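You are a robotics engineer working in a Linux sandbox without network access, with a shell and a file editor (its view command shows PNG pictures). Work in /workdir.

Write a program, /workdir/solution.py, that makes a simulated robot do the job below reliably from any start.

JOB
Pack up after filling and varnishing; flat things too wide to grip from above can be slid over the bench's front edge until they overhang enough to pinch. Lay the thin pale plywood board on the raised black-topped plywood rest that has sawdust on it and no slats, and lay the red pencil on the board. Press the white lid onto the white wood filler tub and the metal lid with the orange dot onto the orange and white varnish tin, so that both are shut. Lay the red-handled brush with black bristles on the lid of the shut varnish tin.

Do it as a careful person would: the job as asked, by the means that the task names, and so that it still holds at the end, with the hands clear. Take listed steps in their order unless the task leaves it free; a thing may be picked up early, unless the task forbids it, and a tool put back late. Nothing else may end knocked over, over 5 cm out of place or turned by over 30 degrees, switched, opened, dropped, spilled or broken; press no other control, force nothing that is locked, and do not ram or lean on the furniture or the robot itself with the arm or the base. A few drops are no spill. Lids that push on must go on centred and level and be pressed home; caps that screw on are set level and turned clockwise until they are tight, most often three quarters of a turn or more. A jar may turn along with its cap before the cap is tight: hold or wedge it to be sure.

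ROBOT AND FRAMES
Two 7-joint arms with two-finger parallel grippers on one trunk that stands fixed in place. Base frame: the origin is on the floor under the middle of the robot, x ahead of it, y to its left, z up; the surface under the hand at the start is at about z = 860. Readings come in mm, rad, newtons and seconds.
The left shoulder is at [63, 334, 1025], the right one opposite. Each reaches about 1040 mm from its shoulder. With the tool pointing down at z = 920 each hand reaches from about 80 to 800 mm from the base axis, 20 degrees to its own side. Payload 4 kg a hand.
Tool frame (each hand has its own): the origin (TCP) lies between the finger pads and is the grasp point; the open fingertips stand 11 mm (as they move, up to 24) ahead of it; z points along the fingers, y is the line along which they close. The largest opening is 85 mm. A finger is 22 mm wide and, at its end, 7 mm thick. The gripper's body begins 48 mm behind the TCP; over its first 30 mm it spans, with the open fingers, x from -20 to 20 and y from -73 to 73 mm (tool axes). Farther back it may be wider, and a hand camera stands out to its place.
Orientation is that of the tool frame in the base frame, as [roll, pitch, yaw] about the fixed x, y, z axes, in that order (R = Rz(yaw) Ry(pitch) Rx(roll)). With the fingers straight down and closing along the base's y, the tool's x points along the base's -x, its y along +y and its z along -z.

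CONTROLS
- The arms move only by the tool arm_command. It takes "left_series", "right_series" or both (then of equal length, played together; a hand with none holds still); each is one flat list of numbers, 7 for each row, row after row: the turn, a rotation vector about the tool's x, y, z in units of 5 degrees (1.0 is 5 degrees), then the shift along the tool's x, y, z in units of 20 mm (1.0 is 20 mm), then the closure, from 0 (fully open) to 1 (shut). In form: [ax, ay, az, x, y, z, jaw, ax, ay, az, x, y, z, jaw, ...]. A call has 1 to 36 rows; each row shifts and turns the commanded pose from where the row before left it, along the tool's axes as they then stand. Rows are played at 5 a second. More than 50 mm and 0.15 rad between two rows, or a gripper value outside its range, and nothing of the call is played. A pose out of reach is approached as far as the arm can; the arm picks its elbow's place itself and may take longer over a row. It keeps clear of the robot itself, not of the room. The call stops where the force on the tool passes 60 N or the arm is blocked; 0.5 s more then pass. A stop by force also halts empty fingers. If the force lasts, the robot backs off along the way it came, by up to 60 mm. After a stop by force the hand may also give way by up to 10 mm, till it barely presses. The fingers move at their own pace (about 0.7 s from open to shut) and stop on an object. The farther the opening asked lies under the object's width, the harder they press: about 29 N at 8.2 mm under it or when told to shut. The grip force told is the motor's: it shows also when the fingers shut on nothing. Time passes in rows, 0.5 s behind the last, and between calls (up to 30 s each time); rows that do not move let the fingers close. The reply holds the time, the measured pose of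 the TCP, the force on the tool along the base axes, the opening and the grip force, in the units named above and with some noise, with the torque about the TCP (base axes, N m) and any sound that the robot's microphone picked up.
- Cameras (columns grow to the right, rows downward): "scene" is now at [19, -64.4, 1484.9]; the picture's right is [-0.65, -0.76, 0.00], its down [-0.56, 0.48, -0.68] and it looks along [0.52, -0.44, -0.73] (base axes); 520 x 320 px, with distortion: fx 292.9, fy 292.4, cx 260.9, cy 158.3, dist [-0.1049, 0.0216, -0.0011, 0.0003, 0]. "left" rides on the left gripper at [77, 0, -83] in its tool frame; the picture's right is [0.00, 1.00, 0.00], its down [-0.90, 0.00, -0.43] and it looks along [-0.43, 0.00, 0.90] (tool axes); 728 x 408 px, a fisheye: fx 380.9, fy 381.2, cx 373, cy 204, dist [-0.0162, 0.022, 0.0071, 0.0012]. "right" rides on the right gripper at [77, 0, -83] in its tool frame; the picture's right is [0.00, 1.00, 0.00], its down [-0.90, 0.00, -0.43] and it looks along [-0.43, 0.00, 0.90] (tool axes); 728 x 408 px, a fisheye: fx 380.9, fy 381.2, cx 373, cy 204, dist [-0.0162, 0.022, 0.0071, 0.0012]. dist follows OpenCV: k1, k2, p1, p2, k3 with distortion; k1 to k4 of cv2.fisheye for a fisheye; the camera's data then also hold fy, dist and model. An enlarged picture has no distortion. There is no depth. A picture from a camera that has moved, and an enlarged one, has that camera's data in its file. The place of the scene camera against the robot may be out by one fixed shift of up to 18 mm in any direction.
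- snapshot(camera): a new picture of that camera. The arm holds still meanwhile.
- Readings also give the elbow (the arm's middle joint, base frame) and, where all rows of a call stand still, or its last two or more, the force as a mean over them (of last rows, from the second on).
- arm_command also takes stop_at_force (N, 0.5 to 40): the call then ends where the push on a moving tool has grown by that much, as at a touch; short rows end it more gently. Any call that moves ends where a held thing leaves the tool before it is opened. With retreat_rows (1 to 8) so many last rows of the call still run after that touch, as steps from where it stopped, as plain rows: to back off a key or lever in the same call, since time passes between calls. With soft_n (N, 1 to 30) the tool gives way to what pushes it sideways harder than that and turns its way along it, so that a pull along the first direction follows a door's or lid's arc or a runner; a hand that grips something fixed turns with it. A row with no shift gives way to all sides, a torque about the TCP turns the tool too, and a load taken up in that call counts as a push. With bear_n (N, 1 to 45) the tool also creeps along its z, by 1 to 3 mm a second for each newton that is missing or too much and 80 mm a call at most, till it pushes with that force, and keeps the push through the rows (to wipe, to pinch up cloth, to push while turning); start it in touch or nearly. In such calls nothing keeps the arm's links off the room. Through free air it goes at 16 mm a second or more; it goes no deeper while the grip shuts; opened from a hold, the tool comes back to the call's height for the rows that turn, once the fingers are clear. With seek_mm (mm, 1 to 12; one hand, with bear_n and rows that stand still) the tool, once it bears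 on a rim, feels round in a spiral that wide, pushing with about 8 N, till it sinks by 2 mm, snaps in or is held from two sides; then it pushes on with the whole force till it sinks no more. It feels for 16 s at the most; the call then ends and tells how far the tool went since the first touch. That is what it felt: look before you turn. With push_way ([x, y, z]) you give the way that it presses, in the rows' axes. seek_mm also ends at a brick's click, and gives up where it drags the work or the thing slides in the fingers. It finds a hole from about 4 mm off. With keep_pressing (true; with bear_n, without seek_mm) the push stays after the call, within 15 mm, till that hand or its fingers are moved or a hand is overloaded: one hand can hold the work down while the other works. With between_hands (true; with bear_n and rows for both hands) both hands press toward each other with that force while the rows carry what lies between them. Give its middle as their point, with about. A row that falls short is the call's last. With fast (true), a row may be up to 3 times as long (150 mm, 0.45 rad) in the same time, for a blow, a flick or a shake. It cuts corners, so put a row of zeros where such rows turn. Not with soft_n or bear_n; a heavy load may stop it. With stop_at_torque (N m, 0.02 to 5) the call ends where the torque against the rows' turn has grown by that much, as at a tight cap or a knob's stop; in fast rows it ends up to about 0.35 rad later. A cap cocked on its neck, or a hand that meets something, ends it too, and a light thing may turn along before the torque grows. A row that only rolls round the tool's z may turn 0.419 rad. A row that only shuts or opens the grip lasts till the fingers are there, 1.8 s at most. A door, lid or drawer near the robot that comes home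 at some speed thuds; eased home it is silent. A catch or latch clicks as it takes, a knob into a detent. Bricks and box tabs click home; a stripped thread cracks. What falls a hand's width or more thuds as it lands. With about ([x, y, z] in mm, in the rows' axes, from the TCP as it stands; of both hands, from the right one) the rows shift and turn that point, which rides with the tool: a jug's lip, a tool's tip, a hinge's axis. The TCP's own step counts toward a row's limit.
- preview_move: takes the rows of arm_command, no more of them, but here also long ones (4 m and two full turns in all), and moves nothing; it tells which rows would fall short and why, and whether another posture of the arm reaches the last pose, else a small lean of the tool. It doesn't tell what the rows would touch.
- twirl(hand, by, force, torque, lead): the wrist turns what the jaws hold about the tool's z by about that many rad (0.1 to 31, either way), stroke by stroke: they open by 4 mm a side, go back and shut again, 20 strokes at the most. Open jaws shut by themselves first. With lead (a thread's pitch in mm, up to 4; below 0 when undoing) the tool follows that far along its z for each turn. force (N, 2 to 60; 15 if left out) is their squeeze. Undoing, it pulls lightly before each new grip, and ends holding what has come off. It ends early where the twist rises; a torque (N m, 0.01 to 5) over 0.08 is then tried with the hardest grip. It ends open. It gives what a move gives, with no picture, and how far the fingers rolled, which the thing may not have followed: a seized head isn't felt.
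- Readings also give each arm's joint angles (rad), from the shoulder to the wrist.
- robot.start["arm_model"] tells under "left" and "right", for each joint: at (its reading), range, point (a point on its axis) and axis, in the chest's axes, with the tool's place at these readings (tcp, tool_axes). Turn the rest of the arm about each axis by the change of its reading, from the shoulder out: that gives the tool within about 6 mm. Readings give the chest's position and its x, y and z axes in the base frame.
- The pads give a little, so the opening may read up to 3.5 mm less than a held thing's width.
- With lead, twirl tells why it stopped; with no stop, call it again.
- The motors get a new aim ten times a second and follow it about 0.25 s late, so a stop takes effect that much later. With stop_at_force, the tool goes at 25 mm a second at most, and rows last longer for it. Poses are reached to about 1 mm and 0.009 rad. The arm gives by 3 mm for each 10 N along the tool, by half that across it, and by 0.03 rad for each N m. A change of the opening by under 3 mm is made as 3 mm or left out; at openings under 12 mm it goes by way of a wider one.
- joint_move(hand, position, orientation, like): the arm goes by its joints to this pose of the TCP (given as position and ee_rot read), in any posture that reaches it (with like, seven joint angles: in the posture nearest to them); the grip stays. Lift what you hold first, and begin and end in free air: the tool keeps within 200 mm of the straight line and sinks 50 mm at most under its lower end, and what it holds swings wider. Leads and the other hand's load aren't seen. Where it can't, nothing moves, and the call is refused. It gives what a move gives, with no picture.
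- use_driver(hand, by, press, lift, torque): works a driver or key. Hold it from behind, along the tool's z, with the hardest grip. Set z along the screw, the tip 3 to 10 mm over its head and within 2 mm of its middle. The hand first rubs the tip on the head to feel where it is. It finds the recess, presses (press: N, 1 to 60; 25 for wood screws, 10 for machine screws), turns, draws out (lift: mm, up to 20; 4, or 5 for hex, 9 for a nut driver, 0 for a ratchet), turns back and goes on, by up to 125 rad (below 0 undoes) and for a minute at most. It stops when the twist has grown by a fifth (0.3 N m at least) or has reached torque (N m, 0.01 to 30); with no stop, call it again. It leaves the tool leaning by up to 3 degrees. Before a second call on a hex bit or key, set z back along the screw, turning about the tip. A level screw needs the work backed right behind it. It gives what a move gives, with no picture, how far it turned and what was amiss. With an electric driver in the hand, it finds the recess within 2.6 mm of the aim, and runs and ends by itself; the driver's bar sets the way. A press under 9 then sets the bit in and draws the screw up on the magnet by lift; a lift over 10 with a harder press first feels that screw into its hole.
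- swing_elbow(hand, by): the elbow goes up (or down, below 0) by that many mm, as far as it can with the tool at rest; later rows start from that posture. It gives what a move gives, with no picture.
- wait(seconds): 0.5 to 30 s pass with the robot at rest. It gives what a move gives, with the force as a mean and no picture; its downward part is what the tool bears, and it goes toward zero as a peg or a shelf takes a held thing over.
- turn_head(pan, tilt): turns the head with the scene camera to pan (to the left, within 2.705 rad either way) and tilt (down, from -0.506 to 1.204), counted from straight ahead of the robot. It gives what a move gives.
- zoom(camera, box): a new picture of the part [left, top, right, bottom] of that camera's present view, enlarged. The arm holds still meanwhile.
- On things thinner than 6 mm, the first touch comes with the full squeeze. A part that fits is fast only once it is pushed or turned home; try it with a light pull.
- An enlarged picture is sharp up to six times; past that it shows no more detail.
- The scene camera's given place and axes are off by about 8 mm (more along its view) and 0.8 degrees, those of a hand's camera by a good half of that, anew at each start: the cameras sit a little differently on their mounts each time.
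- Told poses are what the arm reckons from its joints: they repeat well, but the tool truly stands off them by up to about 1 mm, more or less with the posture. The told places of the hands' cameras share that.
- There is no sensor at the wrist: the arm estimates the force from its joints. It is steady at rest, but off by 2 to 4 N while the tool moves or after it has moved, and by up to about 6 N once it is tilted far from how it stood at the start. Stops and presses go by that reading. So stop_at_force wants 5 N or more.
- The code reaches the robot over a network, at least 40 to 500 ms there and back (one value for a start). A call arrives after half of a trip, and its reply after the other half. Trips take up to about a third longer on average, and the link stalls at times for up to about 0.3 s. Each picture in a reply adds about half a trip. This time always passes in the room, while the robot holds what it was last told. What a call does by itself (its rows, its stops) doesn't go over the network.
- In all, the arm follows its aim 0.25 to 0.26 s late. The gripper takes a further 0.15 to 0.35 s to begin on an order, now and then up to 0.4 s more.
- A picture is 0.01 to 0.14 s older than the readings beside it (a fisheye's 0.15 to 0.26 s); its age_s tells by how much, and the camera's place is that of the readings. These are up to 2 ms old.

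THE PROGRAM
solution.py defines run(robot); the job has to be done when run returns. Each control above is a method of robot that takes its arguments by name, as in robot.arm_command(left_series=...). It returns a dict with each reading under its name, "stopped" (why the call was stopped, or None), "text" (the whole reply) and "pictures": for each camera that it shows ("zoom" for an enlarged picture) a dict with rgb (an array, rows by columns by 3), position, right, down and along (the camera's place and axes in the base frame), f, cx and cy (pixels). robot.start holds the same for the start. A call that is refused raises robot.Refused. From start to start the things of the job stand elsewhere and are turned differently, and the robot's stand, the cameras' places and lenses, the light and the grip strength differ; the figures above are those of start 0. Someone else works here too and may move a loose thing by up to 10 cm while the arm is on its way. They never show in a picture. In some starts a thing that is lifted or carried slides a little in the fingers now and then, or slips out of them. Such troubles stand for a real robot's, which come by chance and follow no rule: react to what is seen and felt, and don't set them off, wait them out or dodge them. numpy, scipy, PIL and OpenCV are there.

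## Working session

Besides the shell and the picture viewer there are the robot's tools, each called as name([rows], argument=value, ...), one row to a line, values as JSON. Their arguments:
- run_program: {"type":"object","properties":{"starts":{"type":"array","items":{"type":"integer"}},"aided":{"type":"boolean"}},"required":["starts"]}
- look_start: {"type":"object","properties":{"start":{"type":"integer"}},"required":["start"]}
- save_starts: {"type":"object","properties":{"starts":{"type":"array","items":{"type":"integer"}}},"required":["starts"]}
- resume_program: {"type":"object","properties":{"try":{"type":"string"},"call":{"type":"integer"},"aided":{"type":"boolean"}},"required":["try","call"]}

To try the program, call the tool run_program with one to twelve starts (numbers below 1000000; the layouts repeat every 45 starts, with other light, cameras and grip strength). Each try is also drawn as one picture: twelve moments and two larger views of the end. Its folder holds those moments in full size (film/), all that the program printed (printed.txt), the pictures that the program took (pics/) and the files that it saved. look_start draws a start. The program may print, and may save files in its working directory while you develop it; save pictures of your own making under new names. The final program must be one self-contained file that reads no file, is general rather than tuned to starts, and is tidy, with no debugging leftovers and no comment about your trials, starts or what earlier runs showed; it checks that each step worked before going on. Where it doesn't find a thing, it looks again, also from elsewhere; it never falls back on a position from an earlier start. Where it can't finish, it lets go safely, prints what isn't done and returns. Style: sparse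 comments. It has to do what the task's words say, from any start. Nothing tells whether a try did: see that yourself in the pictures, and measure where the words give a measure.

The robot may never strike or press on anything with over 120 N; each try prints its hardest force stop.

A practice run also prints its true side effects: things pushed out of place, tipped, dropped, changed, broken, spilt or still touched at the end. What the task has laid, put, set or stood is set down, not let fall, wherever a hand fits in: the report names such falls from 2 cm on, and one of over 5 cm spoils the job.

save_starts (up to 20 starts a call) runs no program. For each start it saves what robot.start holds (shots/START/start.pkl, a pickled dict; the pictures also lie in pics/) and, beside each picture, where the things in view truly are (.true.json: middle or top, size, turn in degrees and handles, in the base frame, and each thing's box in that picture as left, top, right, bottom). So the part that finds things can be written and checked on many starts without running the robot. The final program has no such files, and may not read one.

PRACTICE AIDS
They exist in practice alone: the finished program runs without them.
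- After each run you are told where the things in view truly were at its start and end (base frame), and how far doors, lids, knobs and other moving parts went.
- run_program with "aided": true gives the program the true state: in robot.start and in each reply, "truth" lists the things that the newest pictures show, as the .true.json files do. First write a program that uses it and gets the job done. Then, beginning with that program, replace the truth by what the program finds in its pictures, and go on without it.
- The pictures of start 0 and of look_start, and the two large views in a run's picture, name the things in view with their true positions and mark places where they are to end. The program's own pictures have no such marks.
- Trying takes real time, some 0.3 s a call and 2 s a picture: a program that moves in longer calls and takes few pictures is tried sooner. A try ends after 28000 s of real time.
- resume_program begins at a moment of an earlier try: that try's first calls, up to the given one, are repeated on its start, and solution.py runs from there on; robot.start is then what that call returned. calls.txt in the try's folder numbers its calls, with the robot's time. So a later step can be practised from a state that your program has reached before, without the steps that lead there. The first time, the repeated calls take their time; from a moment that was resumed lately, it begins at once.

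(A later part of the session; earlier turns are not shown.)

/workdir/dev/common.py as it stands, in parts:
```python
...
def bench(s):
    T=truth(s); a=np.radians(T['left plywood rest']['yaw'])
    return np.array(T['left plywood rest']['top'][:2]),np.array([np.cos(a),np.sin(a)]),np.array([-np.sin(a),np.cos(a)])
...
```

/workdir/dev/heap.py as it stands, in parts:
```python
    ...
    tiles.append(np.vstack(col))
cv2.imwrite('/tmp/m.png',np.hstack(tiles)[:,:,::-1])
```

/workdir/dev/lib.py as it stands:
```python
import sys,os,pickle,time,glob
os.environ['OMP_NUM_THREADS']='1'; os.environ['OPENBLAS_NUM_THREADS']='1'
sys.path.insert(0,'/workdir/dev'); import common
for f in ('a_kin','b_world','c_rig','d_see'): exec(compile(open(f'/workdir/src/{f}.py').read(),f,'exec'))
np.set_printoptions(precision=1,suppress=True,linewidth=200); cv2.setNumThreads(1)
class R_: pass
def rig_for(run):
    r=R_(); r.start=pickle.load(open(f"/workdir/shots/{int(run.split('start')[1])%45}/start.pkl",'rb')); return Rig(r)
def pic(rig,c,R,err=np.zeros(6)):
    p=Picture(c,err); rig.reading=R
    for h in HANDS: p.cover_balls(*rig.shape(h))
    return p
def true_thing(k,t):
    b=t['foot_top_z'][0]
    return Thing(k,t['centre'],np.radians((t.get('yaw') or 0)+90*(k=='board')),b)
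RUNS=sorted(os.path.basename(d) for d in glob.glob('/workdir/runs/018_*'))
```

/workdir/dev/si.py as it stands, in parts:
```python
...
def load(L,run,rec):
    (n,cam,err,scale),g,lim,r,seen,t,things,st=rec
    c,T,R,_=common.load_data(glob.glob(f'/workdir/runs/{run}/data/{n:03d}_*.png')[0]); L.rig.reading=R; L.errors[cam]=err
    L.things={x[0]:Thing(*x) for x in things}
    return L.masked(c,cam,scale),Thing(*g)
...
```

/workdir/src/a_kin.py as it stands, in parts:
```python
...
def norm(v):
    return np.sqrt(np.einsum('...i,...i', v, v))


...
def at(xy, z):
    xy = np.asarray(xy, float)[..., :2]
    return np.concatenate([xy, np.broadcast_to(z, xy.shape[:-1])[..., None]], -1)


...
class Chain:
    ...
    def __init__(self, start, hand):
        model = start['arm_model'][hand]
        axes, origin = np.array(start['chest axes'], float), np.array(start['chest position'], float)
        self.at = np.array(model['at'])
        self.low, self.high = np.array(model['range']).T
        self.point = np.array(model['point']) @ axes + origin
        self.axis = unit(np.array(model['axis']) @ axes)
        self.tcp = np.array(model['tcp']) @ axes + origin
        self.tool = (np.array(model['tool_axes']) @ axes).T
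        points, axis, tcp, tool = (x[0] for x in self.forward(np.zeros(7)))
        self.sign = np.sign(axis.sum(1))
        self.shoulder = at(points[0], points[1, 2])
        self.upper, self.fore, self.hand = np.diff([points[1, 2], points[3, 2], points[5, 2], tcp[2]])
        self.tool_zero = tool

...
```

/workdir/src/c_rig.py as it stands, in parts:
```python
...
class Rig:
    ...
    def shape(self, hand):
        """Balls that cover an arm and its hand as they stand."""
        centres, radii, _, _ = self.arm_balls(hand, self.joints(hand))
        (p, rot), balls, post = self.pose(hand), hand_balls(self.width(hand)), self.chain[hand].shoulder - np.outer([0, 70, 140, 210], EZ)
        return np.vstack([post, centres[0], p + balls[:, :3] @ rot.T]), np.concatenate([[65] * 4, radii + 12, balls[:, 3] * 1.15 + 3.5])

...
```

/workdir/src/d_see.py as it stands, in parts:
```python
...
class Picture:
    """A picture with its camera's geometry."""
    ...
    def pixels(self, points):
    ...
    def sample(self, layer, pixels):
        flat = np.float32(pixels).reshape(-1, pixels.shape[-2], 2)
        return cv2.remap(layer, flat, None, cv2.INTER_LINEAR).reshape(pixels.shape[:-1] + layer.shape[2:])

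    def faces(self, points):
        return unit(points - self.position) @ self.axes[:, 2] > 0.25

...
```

run_program(starts=[229,230,231,232,233,234,235,236,237,238,239,240])

```text
start 229: the program ran to its end; ended at 832 s after 410 calls; force stops 0; side effects: none; picture: runs/030_start229/film.png
truly, at the start (base frame, mm): plywood shim middle [604.0, 62.0, 864.0], turned -90.0 degrees; left plywood rest top [510.0, 330.0, 970.0], turned -90.0 degrees; wood filler tub middle [633.0, -137.0, 917.0], turned -141.0 degrees; wood varnish tin middle [742.0, -411.0, 918.0], turned 85.0 degrees; glue brush middle [595.0, -318.0, 867.0], turned -96.0 degrees; lid middle [460.0, -270.0, 862.0], turned -90.0 degrees; pencil middle [457.0, -196.0, 864.0], turned 172.0 degrees; spare clamp pad middle [625.0, 187.0, 974.0], turned -65.0 degrees; filler tub lid middle [460.0, -100.0, 865.0], turned -90.0 degrees; white pail middle [730.0, 228.0, 903.0], turned -90.0 degrees; grey shop rag middle [848.0, 34.0, 874.0], its own corners [[774.0, 95.0, 880.0], [827.0, 35.0, 861.0], [885.0, -52.0, 861.0], [924.0, 68.0, 872.0]], 40% lying open; sanded pine slat middle [463.0, -652.0, 1000.0], turned -90.0 degrees; sanded pine slat middle [434.0, -652.0, 980.0], turned -90.0 degrees; rough cut pine slat middle [493.0, -658.0, 1020.0], turned -90.0 degrees; rough cut pine slat middle [534.0, -654.0, 1020.0], turned -90.0 degrees; sanded pine slat middle [475.0, -656.0, 980.0], turned -90.0 degrees
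truly, at the end (base frame, mm): plywood shim middle [516.0, 330.0, 974.0], turned -59.0 degrees; left plywood rest top [510.0, 330.0, 970.0], turned -90.0 degrees; wood filler tub middle [635.0, -136.0, 917.0], turned -141.0 degrees; wood varnish tin middle [742.0, -411.0, 918.0], turned 85.0 degrees; glue brush middle [739.0, -411.0, 988.0], turned -27.0 degrees; lid middle [742.0, -411.0, 979.0], turned -105.0 degrees; pencil middle [521.0, 333.0, 983.0], turned -149.0 degrees; sanded pine slat middle [434.0, -652.0, 980.0], turned -90.0 degrees; sanded pine slat middle [463.0, -652.0, 1000.0], turned -90.0 degrees
truly, parts that move: toolbox latch turns from 0 (shut) to 100 (open) degrees: 0 at the start, 0 to 0 on the way, 0 at the end; blue spray bottle trigger turns from 0 (shut) to 22 (open) degrees: -0 at the start, -0 to -0 on the way, -0 at the end; bar clamp screw handle turns from -180 (shut) to 1440 (open) degrees: 0 at the start, 0 to 0 on the way, 0 at the end; bar clamp jaw slides from -16 (shut) to 227 (open) mm: -0.6 at the start, -0.6 to -0.6 on the way, -0.6 at the end; toolbox lid turns from 0 (shut) to 105 (open) degrees: -0 at the start, -0 to -0 on the way, -0 at the end; bar clamp jaw slides from -10 (shut) to 230 (open) mm: -0.6 at the start, -0.6 to -0.6 on the way, -0.6 at the end; toolbox handle turns from 0 (shut) to 90 (open) degrees: -0 at the start, -0 to -0 on the way, -0 at the end; white spray bottle trigger turns from 0 (shut) to 22 (open) degrees: -0 at the start, -0 to -0 on the way, -0 at the end

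start 230: the program ran to its end; ended at 839 s after 462 calls; force stops 0; side effects: none; picture: runs/030_start230/film.png
truly, at the start (base frame, mm): plywood shim middle [383.0, 471.0, 864.0], turned -45.0 degrees; left plywood rest top [127.0, 594.0, 970.0], turned -45.0 degrees; wood filler tub middle [565.0, 425.0, 917.0], turned -178.0 degrees; wood varnish tin middle [713.0, 364.0, 918.0], turned -8.0 degrees; glue brush middle [689.0, 132.0, 867.0], turned 45.0 degrees; lid middle [516.0, 134.0, 862.0], turned -45.0 degrees; pencil middle [495.0, 339.0, 864.0], turned -45.0 degrees; spare clamp pad middle [309.0, 575.0, 974.0], turned -20.0 degrees; white pail middle [355.0, 677.0, 903.0], turned -45.0 degrees; grey shop rag middle [575.0, 624.0, 874.0], its own corners [[480.0, 615.0, 880.0], [560.0, 610.0, 861.0], [662.0, 589.0, 861.0], [605.0, 702.0, 872.0]], 40% lying open; bar clamp middle [361.0, 851.0, 1027.0], turned 80.0 degrees; bar clamp jaw middle [359.0, 841.0, 928.0], slid to -0.6 (shut -10.0, open 230.0); bar clamp middle [329.0, 854.0, 1029.0], turned 84.0 degrees; bar clamp jaw middle [328.0, 844.0, 934.0], slid to -0.6 (shut -16.0, open 227.0); bar clamp screw handle middle [367.0, 885.0, 977.0], turned to 0.0 degrees (shut -180.0, open 1440.0); bar clamp screw handle middle [333.0, 888.0, 983.0], turned to 0.0 degrees (shut -180.0, open 1440.0)
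truly, at the end (base frame, mm): plywood shim middle [127.0, 592.0, 974.0], turned 17.0 degrees; left plywood rest top [127.0, 594.0, 970.0], turned -45.0 degrees; wood filler tub middle [565.0, 425.0, 917.0], turned -178.0 degrees; wood varnish tin middle [714.0, 364.0, 918.0], turned -8.0 degrees; glue brush middle [712.0, 359.0, 987.0], turned 34.0 degrees; lid middle [714.0, 361.0, 979.0], turned -46.0 degrees; pencil middle [126.0, 601.0, 983.0], turned -73.0 degrees; toolbox handle middle [42.0, 972.0, 1072.0], turned to -0.0 degrees (shut 0.0, open 90.0); alcohol bottle cap middle [166.0, 838.0, 1014.0], turned -10.0 degrees
truly, parts that move: bar clamp jaw slides from -10 (shut) to 230 (open) mm: -0.6 at the start, -0.6 to -0.6 on the way, -0.6 at the end; bar clamp jaw slides from -16 (shut) to 227 (open) mm: -0.6 at the start, -0.6 to -0.6 on the way, -0.6 at the end; bar clamp screw handle turns from -180 (shut) to 1440 (open) degrees: 0 at the start, 0 to 0 on the way, 0 at the end; bar clamp screw handle turns from -180 (shut) to 1440 (open) degrees: 0 at the start, 0 to 0 on the way, 0 at the end; toolbox latch turns from 0 (shut) to 100 (open) degrees: 0 at the start, 0 to 0 on the way, 0 at the end; toolbox handle turns from 0 (shut) to 90 (open) degrees: -0 at the start, -0 to -0 on the way, -0 at the end; toolbox lid turns from 0 (shut) to 105 (open) degrees: -0 at the start, -0 to -0 on the way, -0 at the end; bar clamp screw handle turns from -180 (shut) to 1440 (open) degrees: 0 at the start, 0 to 0 on the way, 0 at the end

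start 231: the program ran to its end; ended at 825 s after 415 calls; force stops 0; side effects: none; picture: runs/030_start231/film.png
truly, at the start (base frame, mm): plywood shim middle [654.0, 62.0, 864.0], turned -90.0 degrees; left plywood rest top [560.0, 330.0, 970.0], turned -90.0 degrees; wood filler tub middle [731.0, -106.0, 917.0], turned -105.0 degrees; wood varnish tin middle [809.0, -386.0, 918.0], turned 122.0 degrees; glue brush middle [666.0, -335.0, 867.0], turned -93.0 degrees; lid middle [510.0, -270.0, 862.0], turned -90.0 degrees; pencil middle [640.0, -110.0, 864.0], turned -90.0 degrees; spare clamp pad middle [675.0, 187.0, 974.0], turned -65.0 degrees; filler tub lid middle [510.0, -100.0, 865.0], turned -90.0 degrees; white pail middle [780.0, 228.0, 903.0], turned -90.0 degrees; sanded pine slat middle [484.0, -652.0, 980.0], turned -90.0 degrees; sanded pine slat middle [513.0, -652.0, 1000.0], turned -90.0 degrees
truly, at the end (base frame, mm): plywood shim middle [569.0, 323.0, 974.0], turned -59.0 degrees; left plywood rest top [560.0, 330.0, 970.0], turned -90.0 degrees; wood filler tub middle [732.0, -106.0, 917.0], turned -105.0 degrees; wood varnish tin middle [809.0, -386.0, 918.0], turned 122.0 degrees; glue brush middle [802.0, -381.0, 987.0], turned -42.0 degrees; lid middle [807.0, -384.0, 979.0], turned -123.0 degrees; pencil middle [578.0, 327.0, 983.0], turned -148.0 degrees
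truly, parts that move: toolbox latch turns from 0 (shut) to 100 (open) degrees: 0 at the start, 0 to 0 on the way, 0 at the end; toolbox handle turns from 0 (shut) to 90 (open) degrees: -0 at the start, -0 to -0 on the way, -0 at the end; blue spray bottle trigger turns from 0 (shut) to 22 (open) degrees: -0 at the start, -0 to -0 on the way, -0 at the end; toolbox lid turns from 0 (shut) to 105 (open) degrees: -0 at the start, -0 to -0 on the way, -0 at the end; bar clamp jaw slides from -16 (shut) to 227 (open) mm: -0.6 at the start, -0.6 to -0.6 on the way, -0.6 at the end; bar clamp jaw slides from -10 (shut) to 230 (open) mm: -0.6 at the start, -0.6 to -0.6 on the way, -0.6 at the end; bar clamp screw handle turns from -180 (shut) to 1440 (open) degrees: 0 at the start, 0 to 0 on the way, 0 at the end

start 232: the program ran to its end; ended at 991 s after 471 calls; force stops 0; side effects: none; picture: runs/030_start232/film.png
truly, at the start (base frame, mm): plywood shim middle [554.0, 62.0, 864.0], turned -90.0 degrees; left plywood rest top [460.0, 330.0, 970.0], turned -90.0 degrees; wood filler tub middle [709.0, -128.0, 917.0], turned -88.0 degrees; wood varnish tin middle [756.0, -394.0, 918.0], turned -141.0 degrees; glue brush middle [704.0, -210.0, 867.0], turned -4.0 degrees; lid middle [410.0, -270.0, 862.0], turned -90.0 degrees; pencil middle [580.0, -166.0, 864.0], turned 80.0 degrees; spare clamp pad middle [575.0, 188.0, 974.0], turned -65.0 degrees; filler tub lid middle [410.0, -100.0, 865.0], turned -90.0 degrees; white pail middle [680.0, 228.0, 903.0], turned -90.0 degrees
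truly, at the end (base frame, mm): plywood shim middle [459.0, 323.0, 974.0], turned -55.0 degrees; left plywood rest top [460.0, 330.0, 970.0], turned -90.0 degrees; wood filler tub middle [712.0, -128.0, 917.0], turned -87.0 degrees; wood varnish tin middle [756.0, -394.0, 918.0], turned -141.0 degrees; glue brush middle [745.0, -392.0, 987.0], turned -14.0 degrees; lid middle [752.0, -394.0, 979.0], turned -84.0 degrees; pencil middle [453.0, 321.0, 983.0], turned 34.0 degrees; sanded pine slat middle [384.0, -652.0, 980.0], turned -90.0 degrees; sanded pine slat middle [414.0, -652.0, 1000.0], turned -90.0 degrees; rough cut pine slat middle [443.0, -658.0, 1020.0], turned -90.0 degrees; sanded pine slat middle [426.0, -655.0, 980.0], turned -90.0 degrees; sanded pine slat middle [455.0, -661.0, 1000.0], turned -90.0 degrees; rough cut pine slat middle [485.0, -654.0, 1020.0], turned -90.0 degrees; sanded pine slat middle [467.0, -652.0, 980.0], turned -90.0 degrees
truly, parts that move: toolbox latch turns from 0 (shut) to 100 (open) degrees: 0 at the start, 0 to 0 on the way, 0 at the end; blue spray bottle trigger turns from 0 (shut) to 22 (open) degrees: -0 at the start, -0 to -0 on the way, -0 at the end; white spray bottle trigger turns from 0 (shut) to 22 (open) degrees: -0 at the start, -0 to -0 on the way, -0 at the end; toolbox handle turns from 0 (shut) to 90 (open) degrees: -0 at the start, -0 to -0 on the way, -0 at the end; toolbox lid turns from 0 (shut) to 105 (open) degrees: -0 at the start, -0 to -0 on the way, -0 at the end; bar clamp jaw slides from -16 (shut) to 227 (open) mm: -0.6 at the start, -0.6 to -0.6 on the way, -0.6 at the end; bar clamp jaw slides from -10 (shut) to 230 (open) mm: -0.6 at the start, -0.6 to -0.6 on the way, -0.6 at the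 end; bar clamp screw handle turns from -180 (shut) to 1440 (open) degrees: 0 at the start, 0 to 0 on the way, 0 at the end

start 233: the program ran to its end; ended at 1000 s after 666 calls; force stops 0; side effects: none; picture: runs/030_start233/film.png
truly, at the start (base frame, mm): plywood shim middle [604.0, 12.0, 864.0], turned -90.0 degrees; left plywood rest top [510.0, 280.0, 970.0], turned -90.0 degrees; wood filler tub middle [725.0, -240.0, 917.0], turned -147.0 degrees; wood varnish tin middle [741.0, -553.0, 918.0], turned -97.0 degrees; glue brush middle [774.0, -356.0, 867.0], turned -15.0 degrees; lid middle [460.0, -320.0, 862.0], turned -90.0 degrees; pencil middle [588.0, -147.0, 864.0], turned 129.0 degrees; filler tub lid middle [460.0, -150.0, 865.0], turned -90.0 degrees; sanded pine slat middle [463.0, -702.0, 1000.0], turned -90.0 degrees; rough cut pine slat middle [493.0, -708.0, 1020.0], turned -90.0 degrees; sanded pine slat middle [434.0, -702.0, 980.0], turned -90.0 degrees; rough cut pine slat middle [534.0, -704.0, 1020.0], turned -90.0 degrees; sanded pine slat middle [475.0, -706.0, 980.0], turned -90.0 degrees; spare clamp pad middle [625.0, 137.0, 974.0], turned -65.0 degrees; sanded pine slat middle [505.0, -711.0, 1000.0], turned -90.0 degrees; sanded pine slat middle [517.0, -702.0, 980.0], turned -90.0 degrees
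truly, at the end (base frame, mm): plywood shim middle [509.0, 271.0, 974.0], turned -56.0 degrees; left plywood rest top [510.0, 280.0, 970.0], turned -90.0 degrees; wood filler tub middle [725.0, -240.0, 917.0], turned -147.0 degrees; wood varnish tin middle [741.0, -553.0, 918.0], turned -97.0 degrees; glue brush middle [774.0, -356.0, 867.0], turned -15.0 degrees; lid middle [460.0, -320.0, 862.0], turned -90.0 degrees; pencil middle [497.0, 263.0, 983.0], turned -147.0 degrees; sanded pine slat middle [434.0, -702.0, 980.0], turned -90.0 degrees; sanded pine slat middle [463.0, -702.0, 1000.0], turned -90.0 degrees; rough cut pine slat middle [493.0, -708.0, 1020.0], turned -90.0 degrees; sanded pine slat middle [475.0, -706.0, 980.0], turned -90.0 degrees
truly, parts that move: toolbox latch turns from 0 (shut) to 100 (open) degrees: 0 at the start, 0 to 0 on the way, 0 at the end; toolbox handle turns from 0 (shut) to 90 (open) degrees: -0 at the start, -0 to -0 on the way, -0 at the end; blue spray bottle trigger turns from 0 (shut) to 22 (open) degrees: -0 at the start, -0 to -0 on the way, -0 at the end; toolbox lid turns from 0 (shut) to 105 (open) degrees: -0 at the start, -0 to -0 on the way, -0 at the end; white spray bottle trigger turns from 0 (shut) to 22 (open) degrees: -0 at the start, -0 to -0 on the way, -0 at the end; bar clamp jaw slides from -16 (shut) to 227 (open) mm: -0.6 at the start, -0.6 to -0.6 on the way, -0.6 at the end; bar clamp jaw slides from -10 (shut) to 230 (open) mm: -0.6 at the start, -0.6 to -0.6 on the way, -0.6 at the end; bar clamp screw handle turns from -180 (shut) to 1440 (open) degrees: 0 at the start, 0 to 0 on the way, 0 at the end
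Not done: shut the filler tub, shut the varnish tin, lay the brush on the tin (the tub is nowhere to be seen).

start 234: the program ran to its end; ended at 684 s after 421 calls; force stops 0; side effects: none; picture: runs/030_start234/film.png
truly, at the start (base frame, mm): plywood shim middle [654.0, 112.0, 864.0], turned -90.0 degrees; left plywood rest top [560.0, 380.0, 970.0], turned -90.0 degrees; wood filler tub middle [716.0, -57.0, 917.0], turned 73.0 degrees; wood varnish tin middle [864.0, -374.0, 918.0], turned -165.0 degrees; glue brush middle [694.0, -268.0, 867.0], turned -34.0 degrees; lid middle [510.0, -220.0, 862.0], turned -90.0 degrees; pencil middle [640.0, -60.0, 864.0], turned -90.0 degrees; spare clamp pad middle [675.0, 238.0, 974.0], turned -65.0 degrees; filler tub lid middle [510.0, -50.0, 865.0], turned -90.0 degrees; sanded pine slat middle [514.0, -602.0, 1000.0], turned -90.0 degrees; sanded pine slat middle [484.0, -602.0, 980.0], turned -90.0 degrees; white pail middle [780.0, 278.0, 903.0], turned -90.0 degrees; rough cut pine slat middle [543.0, -608.0, 1020.0], turned -90.0 degrees
truly, at the end (base frame, mm): plywood shim middle [564.0, 379.0, 974.0], turned -58.0 degrees; left plywood rest top [560.0, 380.0, 970.0], turned -90.0 degrees; wood filler tub middle [719.0, -57.0, 917.0], turned 73.0 degrees; wood varnish tin middle [864.0, -374.0, 918.0], turned -165.0 degrees; glue brush middle [858.0, -369.0, 988.0], turned -44.0 degrees; lid middle [864.0, -374.0, 979.0], turned -89.0 degrees; pencil middle [568.0, 381.0, 983.0], turned -148.0 degrees
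truly, parts that move: toolbox latch turns from 0 (shut) to 100 (open) degrees: 0 at the start, 0 to 0 on the way, 0 at the end; toolbox handle turns from 0 (shut) to 90 (open) degrees: -0 at the start, -0 to -0 on the way, -0 at the end; blue spray bottle trigger turns from 0 (shut) to 22 (open) degrees: -0 at the start, -0 to -0 on the way, -0 at the end; white spray bottle trigger turns from 0 (shut) to 22 (open) degrees: -0 at the start, -0 to -0 on the way, -0 at the end; bar clamp jaw slides from -16 (shut) to 227 (open) mm: -0.6 at the start, -0.6 to -0.6 on the way, -0.6 at the end; bar clamp jaw slides from -10 (shut) to 230 (open) mm: -0.6 at the start, -0.6 to -0.6 on the way, -0.6 at the end; toolbox lid turns from 0 (shut) to 105 (open) degrees: -0 at the start, -0 to -0 on the way, -0 at the end; bar clamp screw handle turns from -180 (shut) to 1440 (open) degrees: 0 at the start, 0 to 0 on the way, 0 at the end

start 235: the program ran to its end; ended at 877 s after 425 calls; force stops 0; side effects: none; picture: runs/030_start235/film.png
truly, at the start (base frame, mm): plywood shim middle [604.0, 112.0, 864.0], turned -90.0 degrees; left plywood rest top [510.0, 380.0, 970.0], turned -90.0 degrees; wood filler tub middle [763.0, -58.0, 917.0], turned -102.0 degrees; wood varnish tin middle [745.0, -331.0, 918.0], turned -90.0 degrees; glue brush middle [588.0, -285.0, 867.0], turned 56.0 degrees; lid middle [460.0, -220.0, 862.0], turned -90.0 degrees; pencil middle [443.0, -143.0, 864.0], turned -176.0 degrees; filler tub lid middle [460.0, -50.0, 865.0], turned -90.0 degrees; spare clamp pad middle [625.0, 237.0, 974.0], turned -65.0 degrees
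truly, at the end (base frame, mm): plywood shim middle [512.0, 377.0, 974.0], turned -59.0 degrees; left plywood rest top [510.0, 380.0, 970.0], turned -90.0 degrees; wood filler tub middle [765.0, -59.0, 917.0], turned -103.0 degrees; wood varnish tin middle [745.0, -331.0, 918.0], turned -90.0 degrees; glue brush middle [742.0, -332.0, 988.0], turned 26.0 degrees; lid middle [745.0, -331.0, 979.0], turned -105.0 degrees; pencil middle [518.0, 380.0, 983.0], turned -149.0 degrees; sanded pine slat middle [434.0, -602.0, 980.0], turned -90.0 degrees; sanded pine slat middle [463.0, -602.0, 1000.0], turned -90.0 degrees
truly, parts that move: toolbox latch turns from 0 (shut) to 100 (open) degrees: 0 at the start, 0 to 0 on the way, 0 at the end; toolbox handle turns from 0 (shut) to 90 (open) degrees: -0 at the start, -0 to -0 on the way, -0 at the end; bar clamp jaw slides from -16 (shut) to 227 (open) mm: -0.6 at the start, -0.6 to -0.6 on the way, -0.6 at the end; bar clamp jaw slides from -10 (shut) to 230 (open) mm: -0.6 at the start, -0.6 to -0.6 on the way, -0.6 at the end; blue spray bottle trigger turns from 0 (shut) to 22 (open) degrees: -0 at the start, -0 to -0 on the way, -0 at the end; toolbox lid turns from 0 (shut) to 105 (open) degrees: -0 at the start, -0 to -0 on the way, -0 at the end; bar clamp screw handle turns from -180 (shut) to 1440 (open) degrees: 0 at the start, 0 to 0 on the way, 0 at the end; bar clamp screw handle turns from -180 (shut) to 1440 (open) degrees: 0 at the start, 0 to 0 on the way, 0 at the end

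start 236: the program ran to its end; ended at 824 s after 466 calls; force stops 0; side effects: none; picture: runs/030_start236/film.png
truly, at the start (base frame, mm): plywood shim middle [554.0, 62.0, 864.0], turned -90.0 degrees; left plywood rest top [460.0, 330.0, 970.0], turned -90.0 degrees; wood filler tub middle [644.0, -201.0, 917.0], turned -18.0 degrees; wood varnish tin middle [668.0, -447.0, 918.0], turned -82.0 degrees; glue brush middle [391.0, -384.0, 867.0], turned 7.0 degrees; lid middle [410.0, -270.0, 862.0], turned -90.0 degrees; pencil middle [686.0, -86.0, 864.0], turned 179.0 degrees; filler tub lid middle [410.0, -100.0, 865.0], turned -90.0 degrees; spare clamp pad middle [575.0, 187.0, 974.0], turned -65.0 degrees; sanded pine slat middle [413.0, -652.0, 1000.0], turned -90.0 degrees; rough cut pine slat middle [443.0, -658.0, 1020.0], turned -90.0 degrees; sanded pine slat middle [384.0, -652.0, 980.0], turned -90.0 degrees; rough cut pine slat middle [484.0, -654.0, 1020.0], turned -90.0 degrees; sanded pine slat middle [425.0, -656.0, 980.0], turned -90.0 degrees; sanded pine slat middle [455.0, -661.0, 1000.0], turned -90.0 degrees; sanded pine slat middle [467.0, -652.0, 980.0], turned -90.0 degrees
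truly, at the end (base frame, mm): plywood shim middle [460.0, 324.0, 974.0], turned -57.0 degrees; left plywood rest top [460.0, 330.0, 970.0], turned -90.0 degrees; wood filler tub middle [646.0, -202.0, 917.0], turned -18.0 degrees; wood varnish tin middle [668.0, -447.0, 918.0], turned -82.0 degrees; glue brush middle [662.0, -447.0, 987.0], turned -42.0 degrees; lid middle [665.0, -447.0, 979.0], turned -102.0 degrees; pencil middle [467.0, 326.0, 983.0], turned -147.0 degrees; sanded pine slat middle [384.0, -652.0, 980.0], turned -90.0 degrees; sanded pine slat middle [413.0, -652.0, 1000.0], turned -90.0 degrees; rough cut pine slat middle [443.0, -658.0, 1020.0], turned -90.0 degrees; sanded pine slat middle [425.0, -656.0, 980.0], turned -90.0 degrees; sanded pine slat middle [455.0, -661.0, 1000.0], turned -90.0 degrees; rough cut pine slat middle [484.0, -654.0, 1020.0], turned -90.0 degrees; sanded pine slat middle [467.0, -652.0, 980.0], turned -90.0 degrees
truly, parts that move: white spray bottle trigger turns from 0 (shut) to 22 (open) degrees: -0 at the start, -0 to -0 on the way, -0 at the end; toolbox latch turns from 0 (shut) to 100 (open) degrees: 0 at the start, 0 to 0 on the way, 0 at the end; blue spray bottle trigger turns from 0 (shut) to 22 (open) degrees: -0 at the start, -0 to -0 on the way, -0 at the end; toolbox handle turns from 0 (shut) to 90 (open) degrees: -0 at the start, -0 to -0 on the way, -0 at the end; toolbox lid turns from 0 (shut) to 105 (open) degrees: -0 at the start, -0 to -0 on the way, -0 at the end; bar clamp jaw slides from -16 (shut) to 227 (open) mm: -0.6 at the start, -0.6 to -0.6 on the way, -0.6 at the end; bar clamp jaw slides from -10 (shut) to 230 (open) mm: -0.6 at the start, -0.6 to -0.6 on the way, -0.6 at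 the end; bar clamp screw handle turns from -180 (shut) to 1440 (open) degrees: 0 at the start, 0 to 0 on the way, 0 at the end

start 237: the program ran to its end; ended at 804 s after 458 calls; force stops 0; side effects: none; picture: runs/030_start237/film.png
truly, at the start (base frame, mm): plywood shim middle [554.0, 12.0, 864.0], turned -90.0 degrees; left plywood rest top [460.0, 280.0, 970.0], turned -90.0 degrees; wood filler tub middle [727.0, -210.0, 917.0], turned 101.0 degrees; wood varnish tin middle [676.0, -384.0, 918.0], turned 138.0 degrees; glue brush middle [540.0, -350.0, 867.0], turned -90.0 degrees; lid middle [410.0, -320.0, 862.0], turned -90.0 degrees; pencil middle [567.0, -216.0, 864.0], turned 173.0 degrees; spare clamp pad middle [575.0, 137.0, 974.0], turned -65.0 degrees; filler tub lid middle [410.0, -150.0, 865.0], turned -90.0 degrees; white pail middle [680.0, 178.0, 903.0], turned -90.0 degrees
truly, at the end (base frame, mm): plywood shim middle [459.0, 282.0, 974.0], turned -56.0 degrees; left plywood rest top [460.0, 280.0, 970.0], turned -90.0 degrees; wood filler tub middle [728.0, -210.0, 917.0], turned 101.0 degrees; wood varnish tin middle [676.0, -384.0, 918.0], turned 138.0 degrees; glue brush middle [673.0, -382.0, 988.0], turned -60.0 degrees; lid middle [676.0, -384.0, 979.0], turned -89.0 degrees; pencil middle [465.0, 285.0, 983.0], turned -145.0 degrees; sanded pine slat middle [384.0, -702.0, 980.0], turned -90.0 degrees; sanded pine slat middle [413.0, -702.0, 1000.0], turned -90.0 degrees; rough cut pine slat middle [443.0, -708.0, 1020.0], turned -90.0 degrees; sanded pine slat middle [425.0, -706.0, 980.0], turned -90.0 degrees; sanded pine slat middle [455.0, -711.0, 1000.0], turned -90.0 degrees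; rough cut pine slat middle [484.0, -704.0, 1020.0], turned -90.0 degrees; sanded pine slat middle [467.0, -702.0, 980.0], turned -90.0 degrees
truly, parts that move: toolbox latch turns from 0 (shut) to 100 (open) degrees: 0 at the start, 0 to 0 on the way, 0 at the end; white spray bottle trigger turns from 0 (shut) to 22 (open) degrees: -0 at the start, -0 to -0 on the way, -0 at the end; blue spray bottle trigger turns from 0 (shut) to 22 (open) degrees: -0 at the start, -0 to -0 on the way, -0 at the end; toolbox handle turns from 0 (shut) to 90 (open) degrees: -0 at the start, -0 to -0 on the way, -0 at the end; toolbox lid turns from 0 (shut) to 105 (open) degrees: -0 at the start, -0 to -0 on the way, -0 at the end; bar clamp jaw slides from -10 (shut) to 230 (open) mm: -0.6 at the start, -0.6 to -0.6 on the way, -0.6 at the end; bar clamp jaw slides from -16 (shut) to 227 (open) mm: -0.6 at the start, -0.6 to -0.6 on the way, -0.6 at the end

start 238: the program ran to its end; ended at 750 s after 437 calls; force stops 0; side effects: none; picture: runs/030_start238/film.png
truly, at the start (base frame, mm): plywood shim middle [604.0, 62.0, 864.0], turned -90.0 degrees; left plywood rest top [510.0, 330.0, 970.0], turned -90.0 degrees; wood filler tub middle [746.0, -117.0, 917.0], turned 89.0 degrees; wood varnish tin middle [728.0, -489.0, 918.0], turned -5.0 degrees; glue brush middle [624.0, -336.0, 867.0], turned 94.0 degrees; lid middle [460.0, -270.0, 862.0], turned -90.0 degrees; pencil middle [545.0, -201.0, 864.0], turned 104.0 degrees; filler tub lid middle [460.0, -100.0, 865.0], turned -90.0 degrees; spare clamp pad middle [625.0, 188.0, 974.0], turned -65.0 degrees; sanded pine slat middle [464.0, -652.0, 1000.0], turned -90.0 degrees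; sanded pine slat middle [434.0, -652.0, 980.0], turned -90.0 degrees; rough cut pine slat middle [493.0, -658.0, 1020.0], turned -90.0 degrees; rough cut pine slat middle [535.0, -654.0, 1020.0], turned -90.0 degrees; sanded pine slat middle [476.0, -655.0, 980.0], turned -90.0 degrees
truly, at the end (base frame, mm): plywood shim middle [515.0, 325.0, 974.0], turned -59.0 degrees; left plywood rest top [510.0, 330.0, 970.0], turned -90.0 degrees; wood filler tub middle [746.0, -117.0, 917.0], turned 89.0 degrees; wood varnish tin middle [728.0, -489.0, 918.0], turned -5.0 degrees; glue brush middle [724.0, -487.0, 987.0], turned 4.0 degrees; lid middle [727.0, -487.0, 979.0], turned -136.0 degrees; pencil middle [502.0, 316.0, 983.0], turned -149.0 degrees; sanded pine slat middle [434.0, -652.0, 980.0], turned -90.0 degrees; sanded pine slat middle [464.0, -652.0, 1000.0], turned -90.0 degrees; rough cut pine slat middle [493.0, -658.0, 1020.0], turned -90.0 degrees; sanded pine slat middle [476.0, -655.0, 980.0], turned -90.0 degrees
truly, parts that move: toolbox latch turns from 0 (shut) to 100 (open) degrees: 0 at the start, 0 to 0 on the way, 0 at the end; toolbox handle turns from 0 (shut) to 90 (open) degrees: -0 at the start, -0 to -0 on the way, -0 at the end; blue spray bottle trigger turns from 0 (shut) to 22 (open) degrees: -0 at the start, -0 to -0 on the way, -0 at the end; white spray bottle trigger turns from 0 (shut) to 22 (open) degrees: -0 at the start, -0 to -0 on the way, -0 at the end; toolbox lid turns from 0 (shut) to 105 (open) degrees: -0 at the start, -0 to -0 on the way, -0 at the end; bar clamp jaw slides from -16 (shut) to 227 (open) mm: -0.6 at the start, -0.6 to -0.6 on the way, -0.6 at the end; bar clamp jaw slides from -10 (shut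) to 230 (open) mm: -0.6 at the start, -0.6 to -0.6 on the way, -0.6 at the end

start 239: the program ran to its end; ended at 863 s after 476 calls; force stops 0; side effects: none; picture: runs/030_start239/film.png
truly, at the start (base frame, mm): plywood shim middle [554.0, 112.0, 864.0], turned -90.0 degrees; left plywood rest top [460.0, 380.0, 970.0], turned -90.0 degrees; wood filler tub middle [649.0, -167.0, 917.0], turned -158.0 degrees; wood varnish tin middle [667.0, -369.0, 918.0], turned 177.0 degrees; glue brush middle [523.0, -273.0, 867.0], turned 84.0 degrees; lid middle [410.0, -220.0, 862.0], turned -90.0 degrees; pencil middle [513.0, -80.0, 864.0], turned -87.0 degrees; spare clamp pad middle [575.0, 237.0, 974.0], turned -65.0 degrees; filler tub lid middle [410.0, -50.0, 865.0], turned -90.0 degrees; sanded pine slat middle [413.0, -602.0, 1000.0], turned -90.0 degrees; rough cut pine slat middle [443.0, -608.0, 1020.0], turned -90.0 degrees; sanded pine slat middle [384.0, -602.0, 980.0], turned -90.0 degrees; rough cut pine slat middle [484.0, -604.0, 1020.0], turned -90.0 degrees; white pail middle [680.0, 278.0, 903.0], turned -90.0 degrees; sanded pine slat middle [425.0, -606.0, 980.0], turned -90.0 degrees; sanded pine slat middle [455.0, -611.0, 1000.0], turned -90.0 degrees
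truly, at the end (base frame, mm): plywood shim middle [457.0, 374.0, 974.0], turned -55.0 degrees; left plywood rest top [460.0, 380.0, 970.0], turned -90.0 degrees; wood filler tub middle [650.0, -168.0, 917.0], turned -159.0 degrees; wood varnish tin middle [667.0, -369.0, 918.0], turned 177.0 degrees; glue brush middle [671.0, -373.0, 987.0], turned 135.0 degrees; lid middle [667.0, -369.0, 979.0], turned -82.0 degrees; pencil middle [451.0, 371.0, 983.0], turned 35.0 degrees; sanded pine slat middle [384.0, -602.0, 980.0], turned -90.0 degrees; sanded pine slat middle [413.0, -602.0, 1000.0], turned -90.0 degrees; rough cut pine slat middle [443.0, -608.0, 1020.0], turned -90.0 degrees; sanded pine slat middle [425.0, -606.0, 980.0], turned -90.0 degrees; sanded pine slat middle [455.0, -611.0, 1000.0], turned -90.0 degrees; rough cut pine slat middle [484.0, -604.0, 1020.0], turned -90.0 degrees; sanded pine slat middle [467.0, -602.0, 980.0], turned -90.0 degrees
truly, parts that move: toolbox latch turns from 0 (shut) to 100 (open) degrees: 0 at the start, 0 to 0 on the way, 0 at the end; blue spray bottle trigger turns from 0 (shut) to 22 (open) degrees: -0 at the start, -0 to -0 on the way, -0 at the end; toolbox handle turns from 0 (shut) to 90 (open) degrees: -0 at the start, -0 to -0 on the way, -0 at the end; toolbox lid turns from 0 (shut) to 105 (open) degrees: -0 at the start, -0 to -0 on the way, -0 at the end; bar clamp jaw slides from -10 (shut) to 230 (open) mm: -0.6 at the start, -0.6 to -0.6 on the way, -0.6 at the end; bar clamp jaw slides from -16 (shut) to 227 (open) mm: -0.6 at the start, -0.6 to -0.6 on the way, -0.6 at the end; white spray bottle trigger turns from 0 (shut) to 22 (open) degrees: -0 at the start, -0 to -0 on the way, -0 at the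 end; bar clamp screw handle turns from -180 (shut) to 1440 (open) degrees: 0 at the start, 0 to 0 on the way, 0 at the end

start 240: the program ran to its end; ended at 931 s after 557 calls; force stops 0; side effects: none; picture: runs/030_start240/film.png
truly, at the start (base frame, mm): plywood shim middle [561.0, 48.0, 864.0], turned -84.0 degrees; left plywood rest top [460.0, 330.0, 970.0], turned -90.0 degrees; wood filler tub middle [691.0, -169.0, 917.0], turned 16.0 degrees; wood varnish tin middle [664.0, -401.0, 918.0], turned 96.0 degrees; glue brush middle [474.0, -389.0, 867.0], turned -15.0 degrees; lid middle [410.0, -270.0, 862.0], turned -90.0 degrees; pencil middle [562.0, -145.0, 864.0], turned 132.0 degrees; spare clamp pad middle [575.0, 188.0, 974.0], turned -65.0 degrees; filler tub lid middle [410.0, -100.0, 865.0], turned -90.0 degrees; sanded pine slat middle [414.0, -652.0, 1000.0], turned -90.0 degrees; rough cut pine slat middle [443.0, -658.0, 1020.0], turned -90.0 degrees; sanded pine slat middle [384.0, -652.0, 980.0], turned -90.0 degrees; rough cut pine slat middle [485.0, -654.0, 1020.0], turned -90.0 degrees; sanded pine slat middle [426.0, -655.0, 980.0], turned -90.0 degrees; sanded pine slat middle [455.0, -661.0, 1000.0], turned -90.0 degrees; sanded pine slat middle [467.0, -652.0, 980.0], turned -90.0 degrees
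truly, at the end (base frame, mm): plywood shim middle [462.0, 319.0, 974.0], turned -56.0 degrees; left plywood rest top [460.0, 330.0, 970.0], turned -90.0 degrees; wood filler tub middle [694.0, -169.0, 917.0], turned 17.0 degrees; wood varnish tin middle [664.0, -401.0, 918.0], turned 96.0 degrees; glue brush middle [666.0, -404.0, 987.0], turned 111.0 degrees; lid middle [661.0, -398.0, 979.0], turned -104.0 degrees; pencil middle [467.0, 321.0, 983.0], turned -146.0 degrees; sanded pine slat middle [384.0, -652.0, 980.0], turned -90.0 degrees; sanded pine slat middle [414.0, -652.0, 1000.0], turned -90.0 degrees; rough cut pine slat middle [443.0, -658.0, 1020.0], turned -90.0 degrees; sanded pine slat middle [426.0, -655.0, 980.0], turned -90.0 degrees; sanded pine slat middle [455.0, -661.0, 1000.0], turned -90.0 degrees; rough cut pine slat middle [485.0, -654.0, 1020.0], turned -90.0 degrees; sanded pine slat middle [467.0, -652.0, 980.0], turned -90.0 degrees
truly, parts that move: toolbox latch turns from 0 (shut) to 100 (open) degrees: 0 at the start, 0 to 0 on the way, 0 at the end; white spray bottle trigger turns from 0 (shut) to 22 (open) degrees: -0 at the start, -0 to -0 on the way, -0 at the end; blue spray bottle trigger turns from 0 (shut) to 22 (open) degrees: -0 at the start, -0 to -0 on the way, -0 at the end; toolbox handle turns from 0 (shut) to 90 (open) degrees: -0 at the start, -0 to -0 on the way, -0 at the end; toolbox lid turns from 0 (shut) to 105 (open) degrees: -0 at the start, -0 to -0 on the way, -0 at the end; bar clamp jaw slides from -16 (shut) to 227 (open) mm: -0.6 at the start, -0.6 to -0.6 on the way, -0.6 at the end; bar clamp screw handle turns from -180 (shut) to 1440 (open) degrees: 0 at the start, 0 to 0 on the way, 0 at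 the end; bar clamp jaw slides from -10 (shut) to 230 (open) mm: -0.6 at the start, -0.6 to -0.6 on the way, -0.6 at the end
```

```bash
cd /workdir; cp solution.py dev/solution_030.py; ls runs/030_start233 runs/030_start233/film | tr '\n' ' '; echo; ls runs/030_start233/pics | wc -l; ls runs/030_start233/pics | tail -4; sed -n '1,3p' runs/030_start233/calls.txt | cut -c1-200; grep -c snap runs/030_start229/calls.txt; python - <<'E'
import cv2,glob
for f in sorted(glob.glob('/workdir/runs/030_start229/film/*'))[-3:]+['/workdir/runs/030_start229/film.png']: print(f, cv2.imread(f).shape)
E
```

```text
runs/030_start233: calls.txt film film.png pics printed.txt solution.py  runs/030_start233/film: 00_0s.png 01_26s.png 02_67s.png 03_107s.png 04_158s.png 05_223s.png 06_351s.png 07_491s.png 08_618s.png 09_728s.png 10_899s.png 11_1000s.png 
468
713_zoom.json
713_zoom.png
716_zoom.json
716_zoom.png
1 1.3 s turn_head
2 1.5 s snapshot
3 5.1 s joint_move
15
/workdir/runs/030_start229/film/09_605s.png (400, 640, 3)
/workdir/runs/030_start229/film/10_714s.png (400, 640, 3)
/workdir/runs/030_start229/film/11_832s.png (400, 640, 3)
/workdir/runs/030_start229/film.png (1000, 1280, 3)
```

View /workdir/runs/030_start229/film.png

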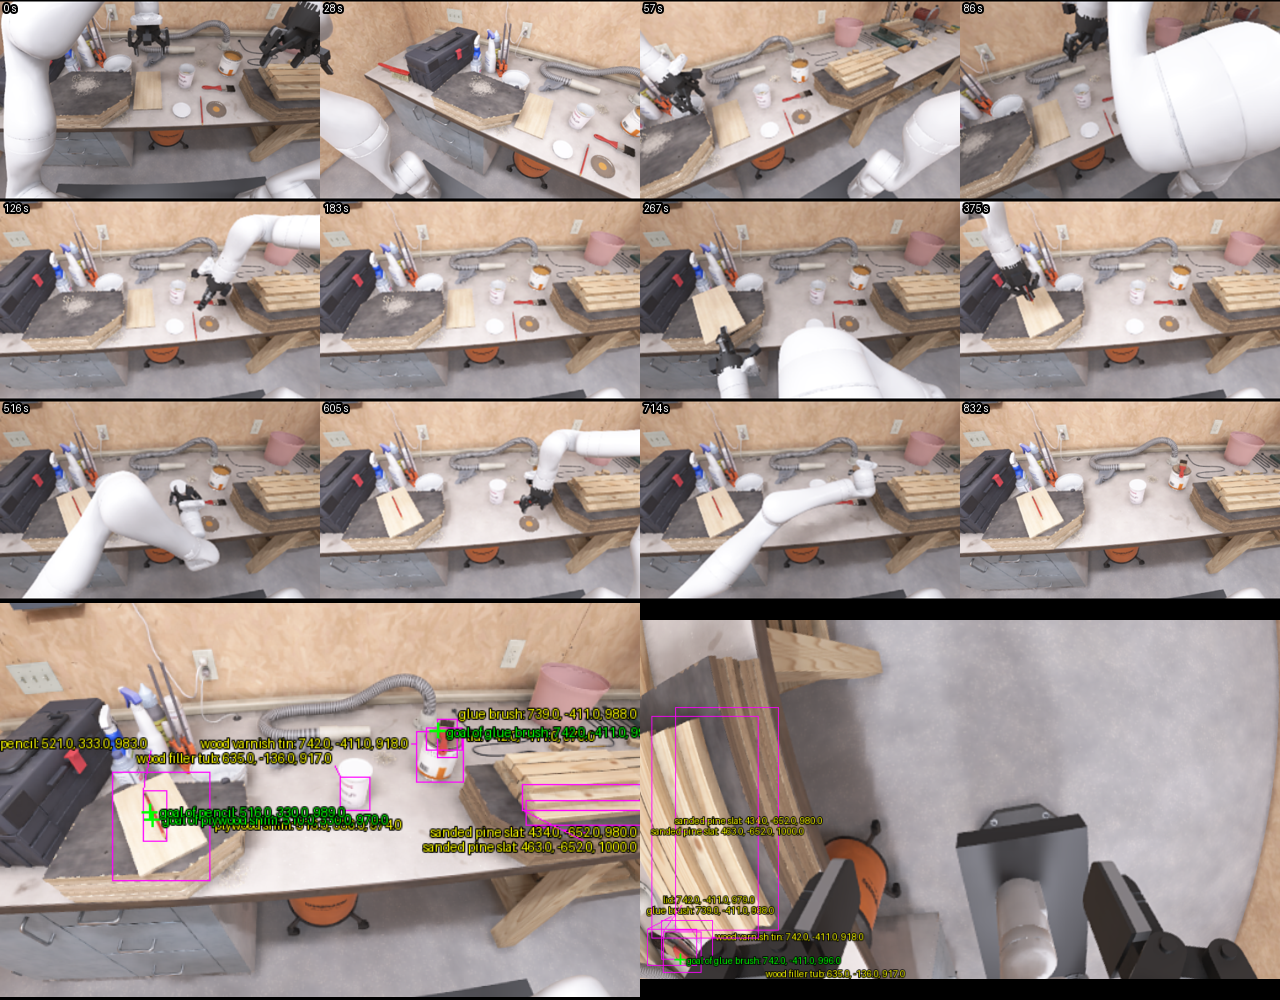

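```bash
cd /workdir; cat > dev/seen.py <<'E'
# seen.py run x y z [first last] -> hand zooms that show this point, /tmp/m.png
import sys,glob,json,cv2,numpy as np
run=sys.argv[1]; P=np.array(sys.argv[2:5],float); a,b=map(int,sys.argv[5:7]) if len(sys.argv)>5 else (0,9999); T=[]
for f in sorted(glob.glob(f'/workdir/runs/{run}/pics/*zoom.json')):
    n=int(f.split('/')[-1][:3]); d=json.load(open(f)); q=P-d['position']; z=q@d['along']
    if not a<=n<=b or np.linalg.norm(q)>420 or z<10: continue
    im=cv2.imread(f[:-4]+'png'); u,v=q@d['right']/z*d['f']+d['cx'],q@d['down']/z*d['f']+d['cy']
    if .2<u/im.shape[1]<.8 and .2<v/im.shape[0]<.8:
        k=230/max(im.shape[:2]); im=cv2.resize(im,None,fx=k,fy=k,interpolation=cv2.INTER_AREA); t=np.zeros((230,230,3),np.uint8); t[:im.shape[0],:im.shape[1]]=im; cv2.putText(t,f'{n} d{np.linalg.norm(q):.0f}',(3,14),0,.5,(0,0,255),1); T.append(t); print(n,end=' ')
T=T[:10]; T+=[0*T[0]]*(-len(T)%5); cv2.imwrite('/tmp/m.png',np.vstack([np.hstack(T[i:i+5]) for i in range(0,len(T),5)]))
E
python dev/seen.py 030_start233 725 -240 973
```

```text
98 288 325 329 379 382 392 405 406 416 420 424 434 435 444 448 452 456 460 464 468 477 487 493 496 499 509 530 531 534 543 547 551 555 559 563 567 587 594 598 602 611 627 628 640 644 648 652 656 660 664 684 691 695 698 707 
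```

View /tmp/m.png

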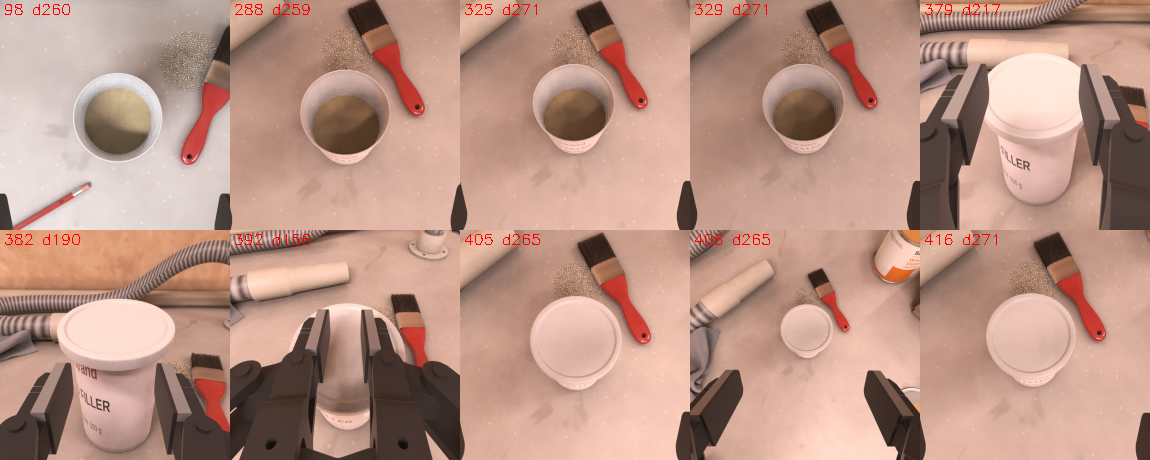

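```bash
cd /workdir/dev; cat > cast.py <<'E'
from si import *
import glob,json
def pic(f,error=np.zeros(6),scale=1.):
    d=json.load(open(f[:-3]+'json')); d['rgb']=cv2.imread(f)[:,:,::-1].copy(); return Picture(d,error,scale)
def cast(run,cam,span=(210,744),sl=slice(0,5)):
    o,u,v=common.bench(int(run.split('start')[1])%45); U,V=np.meshgrid(np.linspace(*span,40),np.linspace(-115,265,30)); P=at(o+U[...,None]*u+V[...,None]*v,860.); S=[]
    for f in [f for f in sorted(glob.glob(f'/workdir/runs/{run}/pics/*_{cam}.png')) if '/000_' not in f][sl]:
        p=pic(f); px=p.pixels(P); S.append(p.sample(p.rgb,px)[(p.sample(p.open,px)>0)&p.faces(P)])
    S=np.vstack(S).astype(float); n=len(S); S=S[(S.max(1)<250)&(S.max(1)>90)]
    return np.median(S/S.mean(1,keepdims=True),0),len(S)/n
if __name__=='__main__':
    runs=[d.split('/')[-1] for d in sorted(glob.glob('/workdir/runs/02[3789]_start*')+glob.glob('/workdir/runs/030_start*'))]
    for cam,kw in (('left',{}),('right',{}),('scene',dict(sl=slice(1,4))),('scene',dict(span=(-300,1200),sl=slice(1,4)))):
        R=[cast(r,cam,**kw) for r in runs]; C=np.array([r[0] for r in R]); rb=C[:,0]/C[:,2]; o=np.argsort(rb)
        print(cam,'median',np.round(np.median(C,0),3).tolist(),'sd',np.round(C.std(0),3).tolist(),'usable %.2f'%min(r[1] for r in R),'R/B',[(runs[i][-3:],round(rb[i],2)) for i in (*o[:2],*o[-3:])])
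E
python cast.py | sed 's/np.float64//g'
```

```text
left median [1.037, 0.992, 0.976] sd [0.03, 0.008, 0.026] usable 0.22 R/B [('117', (0.96)), ('116', (0.96)), ('240', (1.15)), ('139', (1.16)), ('233', (1.39))]
right median [1.039, 0.989, 0.973] sd [0.026, 0.008, 0.024] usable 0.33 R/B [('138', (0.96)), ('221', (0.97)), ('192', (1.18)), ('165', (1.19)), ('154', (1.27))]
scene median [1.045, 0.989, 0.968] sd [0.024, 0.007, 0.021] usable 0.25 R/B [('186', (0.98)), ('142', (0.98)), ('213', (1.15)), ('219', (1.16)), ('179', (1.18))]
scene median [1.052, 0.988, 0.965] sd [0.025, 0.007, 0.022] usable 0.52 R/B [('223', (0.99)), ('142', (0.99)), ('213', (1.17)), ('179', (1.17)), ('219', (1.18))]
```

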